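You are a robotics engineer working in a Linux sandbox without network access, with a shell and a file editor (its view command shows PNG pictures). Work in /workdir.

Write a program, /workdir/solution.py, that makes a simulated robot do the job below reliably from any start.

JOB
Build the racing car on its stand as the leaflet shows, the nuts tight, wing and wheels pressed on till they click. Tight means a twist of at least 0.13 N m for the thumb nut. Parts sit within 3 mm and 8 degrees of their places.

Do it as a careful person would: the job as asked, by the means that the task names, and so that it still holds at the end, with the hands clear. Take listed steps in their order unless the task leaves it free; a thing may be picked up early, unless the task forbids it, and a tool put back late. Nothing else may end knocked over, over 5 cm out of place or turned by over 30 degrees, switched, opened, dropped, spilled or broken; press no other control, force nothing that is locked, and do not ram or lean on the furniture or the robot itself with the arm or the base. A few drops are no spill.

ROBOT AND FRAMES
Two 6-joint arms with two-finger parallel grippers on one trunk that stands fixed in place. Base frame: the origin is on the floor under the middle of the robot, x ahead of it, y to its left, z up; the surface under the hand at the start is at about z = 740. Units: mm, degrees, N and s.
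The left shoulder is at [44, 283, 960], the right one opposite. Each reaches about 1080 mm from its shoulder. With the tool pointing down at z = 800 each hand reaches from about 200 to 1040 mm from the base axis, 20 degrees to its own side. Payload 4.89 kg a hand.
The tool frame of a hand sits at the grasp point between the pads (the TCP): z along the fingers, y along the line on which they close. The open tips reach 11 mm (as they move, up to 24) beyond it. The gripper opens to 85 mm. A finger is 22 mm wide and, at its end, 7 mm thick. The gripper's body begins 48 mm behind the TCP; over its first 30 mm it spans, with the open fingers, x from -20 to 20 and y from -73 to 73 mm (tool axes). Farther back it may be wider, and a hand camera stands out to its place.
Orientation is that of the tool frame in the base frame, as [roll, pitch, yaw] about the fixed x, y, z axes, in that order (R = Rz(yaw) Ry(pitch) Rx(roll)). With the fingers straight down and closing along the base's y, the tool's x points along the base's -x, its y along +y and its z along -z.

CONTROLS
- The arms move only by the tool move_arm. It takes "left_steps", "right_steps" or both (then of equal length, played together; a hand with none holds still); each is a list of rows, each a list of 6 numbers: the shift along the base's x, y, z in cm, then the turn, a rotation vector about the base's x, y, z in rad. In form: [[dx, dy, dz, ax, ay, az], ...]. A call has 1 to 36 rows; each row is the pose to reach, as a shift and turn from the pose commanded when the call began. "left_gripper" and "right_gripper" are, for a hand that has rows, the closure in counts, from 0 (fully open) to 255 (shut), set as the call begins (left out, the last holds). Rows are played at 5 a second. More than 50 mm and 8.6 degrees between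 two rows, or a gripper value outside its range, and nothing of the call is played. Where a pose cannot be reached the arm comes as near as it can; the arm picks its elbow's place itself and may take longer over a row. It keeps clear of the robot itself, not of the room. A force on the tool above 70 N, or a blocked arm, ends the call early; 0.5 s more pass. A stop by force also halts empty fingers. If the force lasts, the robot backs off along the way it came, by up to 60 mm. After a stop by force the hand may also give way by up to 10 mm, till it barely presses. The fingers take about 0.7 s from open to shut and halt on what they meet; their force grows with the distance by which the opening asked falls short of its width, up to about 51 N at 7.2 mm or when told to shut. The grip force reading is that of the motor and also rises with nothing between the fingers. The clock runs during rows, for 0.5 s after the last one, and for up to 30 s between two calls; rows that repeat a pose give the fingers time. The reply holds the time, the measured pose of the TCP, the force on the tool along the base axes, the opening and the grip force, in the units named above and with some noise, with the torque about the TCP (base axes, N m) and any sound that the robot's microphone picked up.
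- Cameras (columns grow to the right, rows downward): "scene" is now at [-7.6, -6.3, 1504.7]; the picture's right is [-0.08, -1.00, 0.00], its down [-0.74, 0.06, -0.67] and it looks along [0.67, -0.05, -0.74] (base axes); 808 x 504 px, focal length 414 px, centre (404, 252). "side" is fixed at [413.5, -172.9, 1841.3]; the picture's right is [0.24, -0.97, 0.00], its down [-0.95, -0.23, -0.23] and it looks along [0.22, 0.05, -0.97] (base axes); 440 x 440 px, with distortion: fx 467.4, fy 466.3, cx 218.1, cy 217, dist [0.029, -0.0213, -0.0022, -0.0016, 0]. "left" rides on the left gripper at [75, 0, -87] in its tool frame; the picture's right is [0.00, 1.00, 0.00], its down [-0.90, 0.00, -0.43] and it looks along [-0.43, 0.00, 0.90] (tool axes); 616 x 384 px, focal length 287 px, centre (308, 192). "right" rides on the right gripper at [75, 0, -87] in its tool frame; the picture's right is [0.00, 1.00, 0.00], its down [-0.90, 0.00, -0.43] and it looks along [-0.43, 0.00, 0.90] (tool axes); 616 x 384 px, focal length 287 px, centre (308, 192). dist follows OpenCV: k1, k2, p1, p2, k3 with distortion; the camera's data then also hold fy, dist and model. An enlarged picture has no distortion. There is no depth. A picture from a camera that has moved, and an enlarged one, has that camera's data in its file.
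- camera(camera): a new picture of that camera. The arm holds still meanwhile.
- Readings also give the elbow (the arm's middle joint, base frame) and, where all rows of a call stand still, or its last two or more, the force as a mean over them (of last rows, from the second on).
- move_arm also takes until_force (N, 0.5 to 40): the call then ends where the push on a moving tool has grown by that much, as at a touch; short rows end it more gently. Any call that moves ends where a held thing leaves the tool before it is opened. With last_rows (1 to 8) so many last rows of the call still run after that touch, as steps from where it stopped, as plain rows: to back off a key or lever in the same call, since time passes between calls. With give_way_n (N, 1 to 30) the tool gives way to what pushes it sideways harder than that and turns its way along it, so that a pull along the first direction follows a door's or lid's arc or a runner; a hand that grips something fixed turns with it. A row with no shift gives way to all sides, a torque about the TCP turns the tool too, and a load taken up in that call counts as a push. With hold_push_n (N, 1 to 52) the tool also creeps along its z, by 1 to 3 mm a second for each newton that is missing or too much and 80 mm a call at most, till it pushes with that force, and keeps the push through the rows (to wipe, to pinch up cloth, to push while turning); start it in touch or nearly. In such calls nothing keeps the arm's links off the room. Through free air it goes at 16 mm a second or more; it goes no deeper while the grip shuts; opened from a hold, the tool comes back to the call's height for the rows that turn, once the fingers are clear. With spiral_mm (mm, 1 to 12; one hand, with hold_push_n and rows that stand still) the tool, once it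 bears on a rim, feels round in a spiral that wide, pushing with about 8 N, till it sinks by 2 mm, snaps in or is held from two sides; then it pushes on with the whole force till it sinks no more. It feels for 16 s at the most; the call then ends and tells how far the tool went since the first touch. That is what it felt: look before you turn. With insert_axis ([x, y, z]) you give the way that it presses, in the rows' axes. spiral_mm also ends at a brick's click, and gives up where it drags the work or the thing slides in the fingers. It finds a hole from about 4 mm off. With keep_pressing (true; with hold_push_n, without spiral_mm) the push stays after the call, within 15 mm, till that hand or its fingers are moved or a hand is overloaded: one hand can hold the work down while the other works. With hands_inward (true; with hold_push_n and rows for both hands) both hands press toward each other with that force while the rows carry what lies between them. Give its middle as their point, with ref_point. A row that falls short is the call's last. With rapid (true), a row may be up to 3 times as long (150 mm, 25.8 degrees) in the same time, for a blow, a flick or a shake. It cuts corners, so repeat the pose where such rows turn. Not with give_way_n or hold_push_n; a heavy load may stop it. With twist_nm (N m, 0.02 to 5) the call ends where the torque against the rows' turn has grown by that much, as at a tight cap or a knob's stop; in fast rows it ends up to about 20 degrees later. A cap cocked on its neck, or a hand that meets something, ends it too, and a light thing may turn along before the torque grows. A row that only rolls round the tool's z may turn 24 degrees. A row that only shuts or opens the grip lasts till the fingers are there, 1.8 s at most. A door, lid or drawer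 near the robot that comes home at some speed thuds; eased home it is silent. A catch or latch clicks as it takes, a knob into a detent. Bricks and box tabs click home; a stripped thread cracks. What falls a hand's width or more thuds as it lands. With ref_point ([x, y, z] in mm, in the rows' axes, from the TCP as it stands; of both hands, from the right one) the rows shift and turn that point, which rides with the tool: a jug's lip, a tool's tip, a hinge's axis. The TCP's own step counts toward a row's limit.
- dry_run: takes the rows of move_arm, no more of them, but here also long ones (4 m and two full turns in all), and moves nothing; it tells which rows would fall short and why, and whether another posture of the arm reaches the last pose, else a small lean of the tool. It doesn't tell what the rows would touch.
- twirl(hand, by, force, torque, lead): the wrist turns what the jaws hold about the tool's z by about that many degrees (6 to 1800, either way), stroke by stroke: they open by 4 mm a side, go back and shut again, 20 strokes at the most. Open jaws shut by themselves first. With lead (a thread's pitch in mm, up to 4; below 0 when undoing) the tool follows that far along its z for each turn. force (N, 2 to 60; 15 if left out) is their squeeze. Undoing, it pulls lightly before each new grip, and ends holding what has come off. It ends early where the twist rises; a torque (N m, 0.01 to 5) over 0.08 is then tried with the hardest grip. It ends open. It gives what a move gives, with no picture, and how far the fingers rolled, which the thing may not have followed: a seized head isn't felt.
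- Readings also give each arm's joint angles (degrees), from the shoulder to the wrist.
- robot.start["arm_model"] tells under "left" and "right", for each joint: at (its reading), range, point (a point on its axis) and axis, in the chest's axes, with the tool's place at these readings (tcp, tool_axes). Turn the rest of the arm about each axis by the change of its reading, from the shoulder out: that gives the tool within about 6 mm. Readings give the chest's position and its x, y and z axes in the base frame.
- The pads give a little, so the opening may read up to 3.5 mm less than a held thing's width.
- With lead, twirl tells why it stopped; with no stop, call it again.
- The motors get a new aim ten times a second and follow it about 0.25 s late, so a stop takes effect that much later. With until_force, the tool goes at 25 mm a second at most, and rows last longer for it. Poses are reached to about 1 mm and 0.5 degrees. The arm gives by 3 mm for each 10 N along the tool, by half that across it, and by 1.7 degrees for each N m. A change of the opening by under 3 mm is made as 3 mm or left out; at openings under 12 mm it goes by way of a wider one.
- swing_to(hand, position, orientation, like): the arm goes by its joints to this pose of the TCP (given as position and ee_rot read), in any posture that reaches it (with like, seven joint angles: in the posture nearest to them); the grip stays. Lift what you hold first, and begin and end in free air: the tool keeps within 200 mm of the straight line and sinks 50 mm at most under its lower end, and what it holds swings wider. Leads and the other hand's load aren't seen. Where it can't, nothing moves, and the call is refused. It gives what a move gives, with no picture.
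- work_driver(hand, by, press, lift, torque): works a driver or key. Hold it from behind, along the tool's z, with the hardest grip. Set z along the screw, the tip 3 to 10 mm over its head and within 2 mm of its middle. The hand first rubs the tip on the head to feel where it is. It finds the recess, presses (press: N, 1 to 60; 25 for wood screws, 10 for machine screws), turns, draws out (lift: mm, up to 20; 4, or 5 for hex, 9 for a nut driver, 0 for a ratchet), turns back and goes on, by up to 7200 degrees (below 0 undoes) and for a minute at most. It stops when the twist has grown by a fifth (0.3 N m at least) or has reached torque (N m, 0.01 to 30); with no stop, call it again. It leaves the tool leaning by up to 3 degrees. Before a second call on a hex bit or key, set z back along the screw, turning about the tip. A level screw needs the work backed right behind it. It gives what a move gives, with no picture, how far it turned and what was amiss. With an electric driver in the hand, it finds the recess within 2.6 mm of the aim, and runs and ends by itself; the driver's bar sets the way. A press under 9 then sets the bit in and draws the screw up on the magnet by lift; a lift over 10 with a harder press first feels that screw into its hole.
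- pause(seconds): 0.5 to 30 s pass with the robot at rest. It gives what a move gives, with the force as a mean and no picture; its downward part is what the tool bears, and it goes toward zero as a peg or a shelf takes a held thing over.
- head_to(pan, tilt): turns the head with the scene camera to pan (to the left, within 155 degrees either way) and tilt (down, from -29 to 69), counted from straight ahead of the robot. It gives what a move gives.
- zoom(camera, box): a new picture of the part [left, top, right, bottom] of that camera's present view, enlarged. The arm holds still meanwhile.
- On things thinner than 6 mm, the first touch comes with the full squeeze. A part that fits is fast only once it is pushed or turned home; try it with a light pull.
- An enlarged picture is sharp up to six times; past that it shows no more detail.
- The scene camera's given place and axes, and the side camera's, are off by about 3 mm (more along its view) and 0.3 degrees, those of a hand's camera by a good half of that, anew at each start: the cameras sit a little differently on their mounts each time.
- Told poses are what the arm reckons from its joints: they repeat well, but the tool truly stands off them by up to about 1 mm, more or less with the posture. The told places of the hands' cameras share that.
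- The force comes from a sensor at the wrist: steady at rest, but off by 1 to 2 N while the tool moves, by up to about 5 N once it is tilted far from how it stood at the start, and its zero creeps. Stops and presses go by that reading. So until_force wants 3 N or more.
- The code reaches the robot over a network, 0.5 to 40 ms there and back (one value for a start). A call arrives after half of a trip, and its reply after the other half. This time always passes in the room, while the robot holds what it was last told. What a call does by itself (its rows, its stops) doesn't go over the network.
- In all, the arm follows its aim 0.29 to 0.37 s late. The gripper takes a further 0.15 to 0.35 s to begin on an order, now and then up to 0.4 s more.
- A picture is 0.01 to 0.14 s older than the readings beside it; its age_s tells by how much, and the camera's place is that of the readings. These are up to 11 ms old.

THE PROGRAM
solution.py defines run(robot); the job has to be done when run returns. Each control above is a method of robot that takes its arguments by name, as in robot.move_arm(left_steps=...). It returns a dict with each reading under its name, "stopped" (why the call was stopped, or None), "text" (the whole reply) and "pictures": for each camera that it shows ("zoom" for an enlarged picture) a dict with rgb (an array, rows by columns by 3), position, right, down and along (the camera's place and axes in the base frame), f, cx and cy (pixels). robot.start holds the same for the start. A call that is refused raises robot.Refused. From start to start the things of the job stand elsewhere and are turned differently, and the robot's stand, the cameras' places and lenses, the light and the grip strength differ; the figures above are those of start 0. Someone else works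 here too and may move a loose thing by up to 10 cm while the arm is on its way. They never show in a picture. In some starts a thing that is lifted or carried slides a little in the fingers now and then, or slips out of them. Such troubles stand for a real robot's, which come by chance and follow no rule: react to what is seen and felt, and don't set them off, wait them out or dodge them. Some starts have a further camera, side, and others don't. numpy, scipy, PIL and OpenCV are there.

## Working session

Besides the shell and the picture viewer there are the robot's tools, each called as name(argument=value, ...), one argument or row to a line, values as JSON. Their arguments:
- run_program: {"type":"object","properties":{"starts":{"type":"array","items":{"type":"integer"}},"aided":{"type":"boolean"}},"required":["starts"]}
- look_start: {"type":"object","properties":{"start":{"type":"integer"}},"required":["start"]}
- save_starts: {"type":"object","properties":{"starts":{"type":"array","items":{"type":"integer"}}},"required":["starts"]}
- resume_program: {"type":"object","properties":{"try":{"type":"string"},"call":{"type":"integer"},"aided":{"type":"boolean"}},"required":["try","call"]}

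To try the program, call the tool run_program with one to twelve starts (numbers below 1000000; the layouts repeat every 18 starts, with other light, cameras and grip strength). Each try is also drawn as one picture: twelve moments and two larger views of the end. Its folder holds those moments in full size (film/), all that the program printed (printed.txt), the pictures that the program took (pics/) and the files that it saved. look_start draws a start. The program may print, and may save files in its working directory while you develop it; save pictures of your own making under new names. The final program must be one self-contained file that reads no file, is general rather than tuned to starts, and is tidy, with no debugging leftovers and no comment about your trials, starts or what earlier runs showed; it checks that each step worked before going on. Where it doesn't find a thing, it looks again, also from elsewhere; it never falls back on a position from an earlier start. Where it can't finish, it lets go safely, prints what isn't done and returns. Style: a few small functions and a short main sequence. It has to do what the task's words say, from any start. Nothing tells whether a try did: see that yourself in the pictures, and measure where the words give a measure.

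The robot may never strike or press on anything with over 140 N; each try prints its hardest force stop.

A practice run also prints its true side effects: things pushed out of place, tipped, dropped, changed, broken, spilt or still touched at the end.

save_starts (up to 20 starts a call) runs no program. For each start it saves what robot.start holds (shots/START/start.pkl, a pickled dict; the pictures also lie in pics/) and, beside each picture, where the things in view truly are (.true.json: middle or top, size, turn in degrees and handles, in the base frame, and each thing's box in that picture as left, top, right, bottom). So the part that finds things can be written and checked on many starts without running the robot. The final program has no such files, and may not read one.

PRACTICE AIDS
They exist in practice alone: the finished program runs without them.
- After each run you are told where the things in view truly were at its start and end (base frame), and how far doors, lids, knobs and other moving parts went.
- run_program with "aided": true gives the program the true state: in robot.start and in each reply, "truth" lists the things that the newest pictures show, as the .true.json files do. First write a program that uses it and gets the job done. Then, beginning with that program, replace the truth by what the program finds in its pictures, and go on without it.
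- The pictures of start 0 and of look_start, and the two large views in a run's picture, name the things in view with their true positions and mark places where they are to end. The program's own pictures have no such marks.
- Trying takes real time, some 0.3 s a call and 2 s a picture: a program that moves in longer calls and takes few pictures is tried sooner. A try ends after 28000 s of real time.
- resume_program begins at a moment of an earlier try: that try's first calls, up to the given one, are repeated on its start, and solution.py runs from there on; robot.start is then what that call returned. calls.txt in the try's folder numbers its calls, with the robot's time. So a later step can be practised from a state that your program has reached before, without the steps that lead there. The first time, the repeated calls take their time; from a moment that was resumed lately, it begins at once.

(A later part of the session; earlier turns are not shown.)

run_program(
  starts=[3,5,7,8,9,13,14,16],
  aided=true,
)

```text
start 3: the program ran to its end; ended at 171 s after 114 calls; force stops 0; side effects: none; picture: runs/050_start3/film.png
truly, at the start (base frame, mm): car battery middle [406.0, 239.0, 751.0], turned -55.0 degrees; finned controller middle [432.0, -115.0, 751.0], turned 6.0 degrees; small receiver middle [406.0, -175.0, 749.0], turned -49.0 degrees; steering servo middle [513.0, -191.0, 757.0], turned 45.0 degrees; car motor middle [835.0, -271.0, 753.0], turned 161.0 degrees; battery strap middle [570.0, 78.0, 747.0], turned 80.0 degrees; front bumper middle [676.0, -146.0, 748.0], turned -119.0 degrees; aerial tube middle [563.0, -297.0, 808.0], turned -114.0 degrees; racing wheel middle [518.0, 214.0, 776.0], turned 2.0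 degrees; racing wheel middle [521.0, 146.0, 776.0], turned -178.0 degrees; racing wheel middle [602.0, 217.0, 776.0], turned 2.0 degrees; racing wheel middle [605.0, 149.0, 776.0], turned -178.0 degrees; thumb nut middle [462.0, 60.0, 746.0], turned 9.0 degrees; thumb nut middle [585.0, -196.0, 746.0], turned 23.0 degrees; rear wing middle [715.0, -273.0, 750.0], turned -61.0 degrees; wheel board middle [561.0, 181.0, 746.0], turned -88.0 degrees
truly, at the end (base frame, mm): car battery middle [406.0, 239.0, 751.0], turned -55.0 degrees; finned controller middle [432.0, -115.0, 751.0], turned 6.0 degrees; small receiver middle [406.0, -175.0, 749.0], turned -49.0 degrees; steering servo middle [513.0, -191.0, 757.0], turned 45.0 degrees; car motor middle [835.0, -271.0, 753.0], turned 161.0 degrees; battery strap middle [570.0, 78.0, 747.0], turned 80.0 degrees; front bumper middle [489.0, -40.0, 791.0], turned 90.0 degrees; aerial tube middle [563.0, -297.0, 808.0], turned -114.0 degrees; racing wheel middle [518.0, 214.0, 776.0], turned 2.0 degrees; racing wheel middle [521.0, 146.0, 776.0], turned -178.0 degrees; racing wheel middle [602.0, 217.0, 776.0], turned 2.0 degrees; racing wheel middle [605.0, 149.0, 776.0], turned -178.0 degrees; thumb nut middle [462.0, 60.0, 746.0], turned 9.0 degrees; thumb nut middle [585.0, -196.0, 746.0], turned 23.0 degrees; rear wing middle [715.0, -273.0, 750.0], turned -61.0 degrees; car chassis middle [613.0, -40.0, 811.0], turned -90.0 degrees
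truly, parts that move: brown mailer right front ear turns from 90 (shut) to 0 (open) degrees: -0 at the start, -0 to -0 on the way, -0 at the end

start 5: the program ran to its end; ended at 270 s after 186 calls; force stops 0; side effects: none; picture: runs/050_start5/film.png
truly, at the start (base frame, mm): car battery middle [838.0, 287.0, 751.0], turned 166.0 degrees; finned controller middle [618.0, -190.0, 751.0], turned -141.0 degrees; small receiver middle [474.0, -239.0, 749.0], turned -66.0 degrees; steering servo middle [551.0, -292.0, 757.0], turned 96.0 degrees; car motor middle [617.0, -126.0, 753.0], turned 138.0 degrees; battery strap middle [676.0, 310.0, 747.0], turned -76.0 degrees; front bumper middle [605.0, 80.0, 748.0], turned -177.0 degrees; aerial tube middle [701.0, -280.0, 808.0], turned -94.0 degrees; racing wheel middle [480.0, 274.0, 776.0], turned -17.0 degrees; racing wheel middle [460.0, 209.0, 776.0], turned 163.0 degrees; racing wheel middle [561.0, 249.0, 776.0], turned -17.0 degrees; racing wheel middle [541.0, 184.0, 776.0], turned 163.0 degrees; thumb nut middle [780.0, -47.0, 746.0], turned -168.0 degrees; thumb nut middle [407.0, -107.0, 746.0], turned -42.0 degrees; rear wing middle [701.0, -180.0, 750.0], turned 99.0 degrees; aerial block middle [701.0, -280.0, 751.0], turned -94.0 degrees
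truly, at the end (base frame, mm): car battery middle [838.0, 287.0, 751.0], turned 166.0 degrees; finned controller middle [618.0, -190.0, 751.0], turned -141.0 degrees; small receiver middle [474.0, -239.0, 749.0], turned -66.0 degrees; steering servo middle [551.0, -292.0, 757.0], turned 96.0 degrees; car motor middle [617.0, -126.0, 753.0], turned 138.0 degrees; battery strap middle [676.0, 310.0, 747.0], turned -76.0 degrees; front bumper middle [605.0, 80.0, 748.0], turned -177.0 degrees; aerial tube middle [701.0, -280.0, 808.0], turned -94.0 degrees; racing wheel middle [480.0, 274.0, 776.0], turned -17.0 degrees; racing wheel middle [460.0, 209.0, 776.0], turned 163.0 degrees; racing wheel middle [561.0, 249.0, 776.0], turned -17.0 degrees; racing wheel middle [541.0, 184.0, 776.0], turned 163.0 degrees; thumb nut middle [780.0, -47.0, 746.0], turned -168.0 degrees; thumb nut middle [407.0, -107.0, 746.0], turned -42.0 degrees; rear wing middle [701.0, -180.0, 750.0], turned 99.0 degrees; brown mailer right front ear middle [498.0, 649.0, 741.0], turned to -0.0 degrees (shut 90.0, open 0.0)
truly, parts that move: brown mailer right front ear turns from 90 (shut) to 0 (open) degrees: -0 at the start, -0 to -0 on the way, -0 at the end
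Setback: the bumper cannot be got at.
Setback: the bumper cannot be got at.
Setback: the bumper cannot be got at.
Setback: the bumper cannot be got at.
Setback: the bumper cannot be got at.
Setback: the bumper cannot be got at.
Setback: the bumper cannot be got at.
Setback: the bumper cannot be got at.
olution.py", line 1870, in run
    try: _run(_S)
         ~~~~^^^^
  File "solution.py", line 1881, in _run
    persist(bench, fit, *STEPS[10])
    ~~~~~~~^^^^^^^^^^^^^^^^^^^^^^^^
  File "solution.py", line 1674, in persist
    raise Hopeless(reason)
<run_path>.Hopeless: the bumper cannot be got at

start 7: the program ran to its end; ended at 266 s after 184 calls; force stops 0; side effects: none; picture: runs/050_start7/film.png
truly, at the start (base frame, mm): car battery middle [623.0, 29.0, 751.0], turned -1.0 degrees; finned controller middle [748.0, -11.0, 751.0], turned 79.0 degrees; small receiver middle [692.0, -245.0, 749.0], turned -70.0 degrees; steering servo middle [623.0, -190.0, 757.0], turned -117.0 degrees; car motor middle [788.0, 48.0, 753.0], turned 155.0 degrees; battery strap middle [668.0, 240.0, 747.0], turned -179.0 degrees; front bumper middle [513.0, -70.0, 748.0], turned -16.0 degrees; aerial tube middle [624.0, -375.0, 808.0], turned -103.0 degrees; racing wheel middle [403.0, 89.0, 776.0], turned 25.0 degrees; racing wheel middle [432.0, 28.0, 776.0], turned -155.0 degrees; racing wheel middle [479.0, 125.0, 776.0], turned 25.0 degrees; racing wheel middle [508.0, 64.0, 776.0], turned -155.0 degrees; thumb nut middle [646.0, -298.0, 746.0], turned -85.0 degrees; thumb nut middle [524.0, -220.0, 746.0], turned 127.0 degrees; rear wing middle [781.0, -258.0, 750.0], turned -108.0 degrees; wheel board middle [455.0, 76.0, 746.0], turned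 -65.0 degrees
truly, at the end (base frame, mm): car battery middle [623.0, 29.0, 751.0], turned -1.0 degrees; finned controller middle [748.0, -11.0, 751.0], turned 79.0 degrees; small receiver middle [692.0, -245.0, 749.0], turned -70.0 degrees; steering servo middle [623.0, -190.0, 757.0], turned -117.0 degrees; car motor middle [788.0, 48.0, 753.0], turned 155.0 degrees; battery strap middle [668.0, 240.0, 747.0], turned -179.0 degrees; front bumper middle [513.0, -70.0, 748.0], turned -16.0 degrees; aerial tube middle [624.0, -375.0, 808.0], turned -103.0 degrees; racing wheel middle [403.0, 89.0, 776.0], turned 25.0 degrees; racing wheel middle [432.0, 28.0, 776.0], turned -155.0 degrees; racing wheel middle [479.0, 125.0, 776.0], turned 25.0 degrees; racing wheel middle [508.0, 64.0, 776.0], turned -155.0 degrees; thumb nut middle [646.0, -298.0, 746.0], turned -85.0 degrees; thumb nut middle [524.0, -220.0, 746.0], turned 127.0 degrees; rear wing middle [781.0, -258.0, 750.0], turned -108.0 degrees; brown mailer right front ear middle [498.0, 549.0, 741.0], turned to -0.0 degrees (shut 90.0, open 0.0)
truly, parts that move: brown mailer right front ear turns from 90 (shut) to 0 (open) degrees: -0 at the start, -0 to -0 on the way, -0 at the end
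Setback: the right arm finds no free way.
Setback: the right arm finds no free way.
Setback: the right arm finds no free way.
Setback: the right arm finds no free way.
Setback: the right arm finds no free way.
Setback: the right arm finds no free way.
Setback: the right arm finds no free way.
Setback: the right arm finds no free way.
ion.py", line 1870, in run
    try: _run(_S)
         ~~~~^^^^
  File "solution.py", line 1881, in _run
    persist(bench, fit, *STEPS[10])
    ~~~~~~~^^^^^^^^^^^^^^^^^^^^^^^^
  File "solution.py", line 1674, in persist
    raise Hopeless(reason)
<run_path>.Hopeless: the right arm finds no free way

start 8: the program ran to its end; ended at 163 s after 104 calls; force stops 0; side effects: none; picture: runs/050_start8/film.png
truly, at the start (base frame, mm): car battery middle [731.0, 342.0, 751.0], turned -8.0 degrees; finned controller middle [692.0, 237.0, 751.0], turned -126.0 degrees; small receiver middle [647.0, 32.0, 749.0], turned -89.0 degrees; steering servo middle [390.0, 123.0, 757.0], turned -82.0 degrees; car motor middle [564.0, -14.0, 753.0], turned -169.0 degrees; battery strap middle [823.0, 406.0, 747.0], turned 12.0 degrees; front bumper middle [480.0, 39.0, 748.0], turned -100.0 degrees; aerial tube middle [676.0, -78.0, 808.0], turned -125.0 degrees; racing wheel middle [474.0, 278.0, 776.0], turned 26.0 degrees; racing wheel middle [504.0, 217.0, 776.0], turned -154.0 degrees; racing wheel middle [550.0, 315.0, 776.0], turned 26.0 degrees; racing wheel middle [580.0, 253.0, 776.0], turned -154.0 degrees; thumb nut middle [526.0, 33.0, 746.0], turned 115.0 degrees; thumb nut middle [550.0, -99.0, 746.0], turned 109.0 degrees; rear wing middle [748.0, -172.0, 750.0], turned 87.0 degrees; aerial block middle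 [676.0, -78.0, 751.0], turned -125.0 degrees
truly, at the end (base frame, mm): car battery middle [731.0, 342.0, 751.0], turned -8.0 degrees; finned controller middle [692.0, 237.0, 751.0], turned -126.0 degrees; small receiver middle [647.0, 32.0, 749.0], turned -89.0 degrees; steering servo middle [390.0, 123.0, 757.0], turned -82.0 degrees; car motor middle [564.0, -14.0, 753.0], turned -169.0 degrees; battery strap middle [823.0, 406.0, 747.0], turned 12.0 degrees; front bumper middle [489.0, 111.0, 791.0], turned 90.0 degrees; aerial tube middle [676.0, -78.0, 808.0], turned -125.0 degrees; racing wheel middle [474.0, 278.0, 776.0], turned 26.0 degrees; racing wheel middle [504.0, 217.0, 776.0], turned -154.0 degrees; racing wheel middle [550.0, 315.0, 776.0], turned 26.0 degrees; racing wheel middle [580.0, 253.0, 776.0], turned -154.0 degrees; thumb nut middle [526.0, 33.0, 746.0], turned 115.0 degrees; thumb nut middle [550.0, -99.0, 746.0], turned 109.0 degrees; rear wing middle [748.0, -172.0, 750.0], turned 87.0 degrees; car chassis middle [614.0, 110.0, 811.0], turned -90.0 degrees

start 9: the program ran to its end; ended at 167 s after 105 calls; force stops 0; side effects: none; picture: runs/050_start9/film.png
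truly, at the start (base frame, mm): car battery middle [634.0, 350.0, 751.0], turned -84.0 degrees; finned controller middle [666.0, -203.0, 751.0], turned 9.0 degrees; small receiver middle [722.0, -176.0, 749.0], turned -61.0 degrees; steering servo middle [559.0, -96.0, 757.0], turned 177.0 degrees; car motor middle [570.0, -3.0, 753.0], turned -84.0 degrees; battery strap middle [775.0, 267.0, 747.0], turned -154.0 degrees; front bumper middle [577.0, -286.0, 748.0], turned -22.0 degrees; aerial tube middle [699.0, -279.0, 808.0], turned -77.0 degrees; racing wheel middle [586.0, 262.0, 776.0], turned -1.0 degrees; racing wheel middle [586.0, 194.0, 776.0], turned 180.0 degrees; racing wheel middle [670.0, 261.0, 776.0], turned -1.0 degrees; racing wheel middle [670.0, 193.0, 776.0], turned 180.0 degrees; thumb nut middle [649.0, -76.0, 746.0], turned -154.0 degrees; thumb nut middle [845.0, -260.0, 746.0], turned -74.0 degrees; rear wing middle [767.0, -83.0, 750.0], turned -24.0 degrees; wheel board middle [627.0, 228.0, 746.0], turned -91.0 degrees
truly, at the end (base frame, mm): car battery middle [634.0, 350.0, 751.0], turned -84.0 degrees; finned controller middle [666.0, -203.0, 751.0], turned 9.0 degrees; small receiver middle [722.0, -176.0, 749.0], turned -61.0 degrees; steering servo middle [559.0, -96.0, 757.0], turned 177.0 degrees; car motor middle [570.0, -3.0, 753.0], turned -84.0 degrees; battery strap middle [775.0, 267.0, 747.0], turned -154.0 degrees; front bumper middle [589.0, 10.0, 791.0], turned -90.0 degrees; aerial tube middle [699.0, -279.0, 808.0], turned -77.0 degrees; racing wheel middle [586.0, 262.0, 776.0], turned -1.0 degrees; racing wheel middle [586.0, 194.0, 776.0], turned 180.0 degrees; racing wheel middle [670.0, 261.0, 776.0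], turned -1.0 degrees; racing wheel middle [670.0, 193.0, 776.0], turned 180.0 degrees; thumb nut middle [649.0, -76.0, 746.0], turned -154.0 degrees; thumb nut middle [845.0, -260.0, 746.0], turned -74.0 degrees; rear wing middle [767.0, -83.0, 750.0], turned -24.0 degrees; car chassis middle [714.0, 10.0, 811.0], turned -90.0 degrees
truly, parts that move: brown mailer right front ear turns from 90 (shut) to 0 (open) degrees: -0 at the start, -0 to -0 on the way, -0 at the end

start 13: the program ran to its end; ended at 166 s after 105 calls; force stops 0; side effects: none; picture: runs/050_start13/film.png
truly, at the start (base frame, mm): car battery middle [431.0, 99.0, 751.0], turned 56.0 degrees; finned controller middle [536.0, 23.0, 751.0], turned -180.0 degrees; small receiver middle [542.0, -218.0, 749.0], turned 26.0 degrees; steering servo middle [509.0, -95.0, 757.0], turned 92.0 degrees; car motor middle [427.0, -208.0, 753.0], turned 147.0 degrees; battery strap middle [729.0, 260.0, 747.0], turned -112.0 degrees; front bumper middle [619.0, -136.0, 748.0], turned 36.0 degrees; aerial tube middle [710.0, -167.0, 808.0], turned -79.0 degrees; racing wheel middle [516.0, 355.0, 776.0], turned -1.0 degrees; racing wheel middle [515.0, 287.0, 776.0], turned 180.0 degrees; racing wheel middle [600.0, 354.0, 776.0], turned -1.0 degrees; racing wheel middle [599.0, 286.0, 776.0], turned 180.0 degrees; thumb nut middle [611.0, -39.0, 746.0], turned 60.0 degrees; thumb nut middle [679.0, -61.0, 746.0], turned -32.0 degrees; rear wing middle [798.0, -210.0, 750.0], turned -122.0 degrees; propeller duct middle [595.0, -342.0, 754.0], turned -90.0 degrees
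truly, at the end (base frame, mm): car battery middle [431.0, 99.0, 751.0], turned 56.0 degrees; finned controller middle [536.0, 23.0, 751.0], turned -180.0 degrees; small receiver middle [542.0, -218.0, 749.0], turned 26.0 degrees; steering servo middle [509.0, -95.0, 757.0], turned 92.0 degrees; car motor middle [427.0, -208.0, 753.0], turned 147.0 degrees; battery strap middle [729.0, 260.0, 747.0], turned -112.0 degrees; front bumper middle [539.0, 61.0, 791.0], turned -89.0 degrees; aerial tube middle [710.0, -167.0, 808.0], turned -79.0 degrees; racing wheel middle [516.0, 355.0, 776.0], turned -1.0 degrees; racing wheel middle [515.0, 287.0, 776.0], turned 180.0 degrees; racing wheel middle [600.0, 354.0, 776.0], turned -1.0 degrees; racing wheel middle [599.0, 286.0, 776.0], turned 180.0 degrees; thumb nut middle [611.0, -39.0, 746.0], turned 60.0 degrees; thumb nut middle [679.0, -61.0, 746.0], turned -32.0 degrees; rear wing middle [798.0, -210.0, 750.0], turned -122.0 degrees; car chassis middle [663.0, 60.0, 811.0], turned -90.0 degrees

start 14: the program ran to its end; ended at 159 s after 101 calls; force stops 0; side effects: none; picture: runs/050_start14/film.png
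truly, at the start (base frame, mm): car battery middle [431.0, 100.0, 751.0], turned 78.0 degrees; finned controller middle [670.0, -144.0, 751.0], turned 67.0 degrees; small receiver middle [717.0, -286.0, 749.0], turned -79.0 degrees; steering servo middle [830.0, -146.0, 757.0], turned -137.0 degrees; car motor middle [491.0, -78.0, 753.0], turned 100.0 degrees; battery strap middle [805.0, 114.0, 747.0], turned 89.0 degrees; front bumper middle [559.0, 35.0, 748.0], turned -163.0 degrees; aerial tube middle [791.0, -332.0, 808.0], turned -63.0 degrees; racing wheel middle [710.0, 249.0, 776.0], turned 8.0 degrees; racing wheel middle [719.0, 181.0, 776.0], turned -172.0 degrees; racing wheel middle [793.0, 260.0, 776.0], turned 8.0 degrees; racing wheel middle [802.0, 193.0, 776.0], turned -172.0 degrees; thumb nut middle [622.0, -111.0, 746.0], turned 124.0 degrees; thumb nut middle [666.0, -247.0, 746.0], turned 36.0 degrees; rear wing middle [955.0, -341.0, 750.0], turned 66.0 degrees; wheel board middle [755.0, 220.0, 746.0], turned -82.0 degrees
truly, at the end (base frame, mm): car battery middle [431.0, 100.0, 751.0], turned 78.0 degrees; finned controller middle [670.0, -144.0, 751.0], turned 67.0 degrees; small receiver middle [717.0, -286.0, 749.0], turned -79.0 degrees; steering servo middle [830.0, -146.0, 757.0], turned -137.0 degrees; car motor middle [491.0, -78.0, 753.0], turned 100.0 degrees; battery strap middle [805.0, 114.0, 747.0], turned 89.0 degrees; front bumper middle [589.0, -41.0, 791.0], turned 91.0 degrees; aerial tube middle [791.0, -332.0, 808.0], turned -63.0 degrees; racing wheel middle [710.0, 249.0, 776.0], turned 8.0 degrees; racing wheel middle [719.0, 181.0, 776.0], turned -172.0 degrees; racing wheel middle [793.0, 260.0, 776.0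], turned 8.0 degrees; racing wheel middle [802.0, 193.0, 776.0], turned -172.0 degrees; thumb nut middle [622.0, -111.0, 746.0], turned 124.0 degrees; thumb nut middle [666.0, -247.0, 746.0], turned 36.0 degrees; rear wing middle [955.0, -341.0, 750.0], turned 66.0 degrees; car chassis middle [714.0, -40.0, 811.0], turned -90.0 degrees
truly, parts that move: brown mailer right front ear turns from 90 (shut) to 0 (open) degrees: -0 at the start, -0 to -0 on the way, -0 at the end

start 16: the program ran to its end; ended at 169 s after 105 calls; force stops 0; side effects: none; picture: runs/050_start16/film.png
truly, at the start (base frame, mm): car battery middle [740.0, 353.0, 751.0], turned 175.0 degrees; finned controller middle [618.0, -51.0, 751.0], turned 114.0 degrees; small receiver middle [508.0, -146.0, 749.0], turned -142.0 degrees; steering servo middle [342.0, -49.0, 757.0], turned 161.0 degrees; car motor middle [386.0, 139.0, 753.0], turned 113.0 degrees; battery strap middle [630.0, 404.0, 747.0], turned 177.0 degrees; front bumper middle [704.0, -182.0, 748.0], turned -61.0 degrees; aerial tube middle [621.0, -143.0, 808.0], turned -102.0 degrees; racing wheel middle [465.0, 323.0, 776.0], turned 3.0 degrees; racing wheel middle [469.0, 255.0, 776.0], turned -177.0 degrees; racing wheel middle [549.0, 327.0, 776.0], turned 3.0 degrees; racing wheel middle [552.0, 260.0, 776.0], turned -177.0 degrees; thumb nut middle [569.0, -183.0, 746.0], turned -28.0 degrees; thumb nut middle [677.0, -23.0, 746.0], turned 110.0 degrees; rear wing middle [696.0, 213.0, 750.0], turned -148.0 degrees; wheel board middle [508.0, 291.0, 746.0], turned -87.0 degrees
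truly, at the end (base frame, mm): car battery middle [740.0, 353.0, 751.0], turned 175.0 degrees; finned controller middle [618.0, -51.0, 751.0], turned 114.0 degrees; small receiver middle [508.0, -146.0, 749.0], turned -142.0 degrees; steering servo middle [342.0, -49.0, 757.0], turned 161.0 degrees; car motor middle [386.0, 139.0, 753.0], turned 113.0 degrees; battery strap middle [630.0, 404.0, 747.0], turned 177.0 degrees; front bumper middle [489.0, 60.0, 791.0], turned 90.0 degrees; aerial tube middle [621.0, -143.0, 808.0], turned -102.0 degrees; racing wheel middle [465.0, 323.0, 776.0], turned 3.0 degrees; racing wheel middle [469.0, 255.0, 776.0], turned -177.0 degrees; racing wheel middle [549.0, 327.0, 776.0], turned 3.0 degrees; racing wheel middle [552.0, 260.0, 776.0], turned -177.0 degrees; thumb nut middle [569.0, -183.0, 746.0], turned -28.0 degrees; thumb nut middle [677.0, -23.0, 746.0], turned 110.0 degrees; rear wing middle [696.0, 213.0, 750.0], turned -148.0 degrees; car chassis middle [614.0, 60.0, 811.0], turned -90.0 degrees
```

```bash
cd /workdir; ls; wc -l src/*; cat dev/lg.sh; cat dev/build.py
```

```text
dev
pics
runs
shots
solution.py
src
start0
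  176 src/a_geometry.py
  114 src/b_models.py
  305 src/c_vision.py
  169 src/d_motion.py
  131 src/e_parts.py
  234 src/f_bench.py
  226 src/g_finding.py
  388 src/h_steps.py
 1743 total
#!/bin/sh
# lg.sh [RUN]: short log
for d in $(ls -d /workdir/runs/${1:-$(ls /workdir/runs | tail -1 | cut -c1-3)}*); do echo "== $d"; grep -v 'spot\|confirm.*True\|  car\|  hold\|last look.*True\|picked\|  sq\|STATE\|  left\|  feel' $d/log.txt | cut -c1-${W:-190} | sed 's/  */ /g; s/array//g'; done
"""build.py [final | RUN CALL | -] [extra files]: concatenates src/*.py into solution.py (practice build unless 'final')"""
import sys, glob
args = sys.argv[1:] or ['-']
text = ''.join(open(f).read() for f in sorted(glob.glob('/workdir/src/?_*.py')))
if args[0] != 'final':
    wrap = open('/workdir/dev/wrap.py').read()
    if args[0] != '-':
        wrap = wrap.replace('STATE = None', f'STATE = ({args[0]!r}, {int(args[1])})'); args = args[1:]
    text += wrap + ''.join(open(f).read() for f in args[1:])
open('/workdir/solution.py', 'w').write(text); compile(text, 's', 'exec'); print('built', sys.argv[1:])
```

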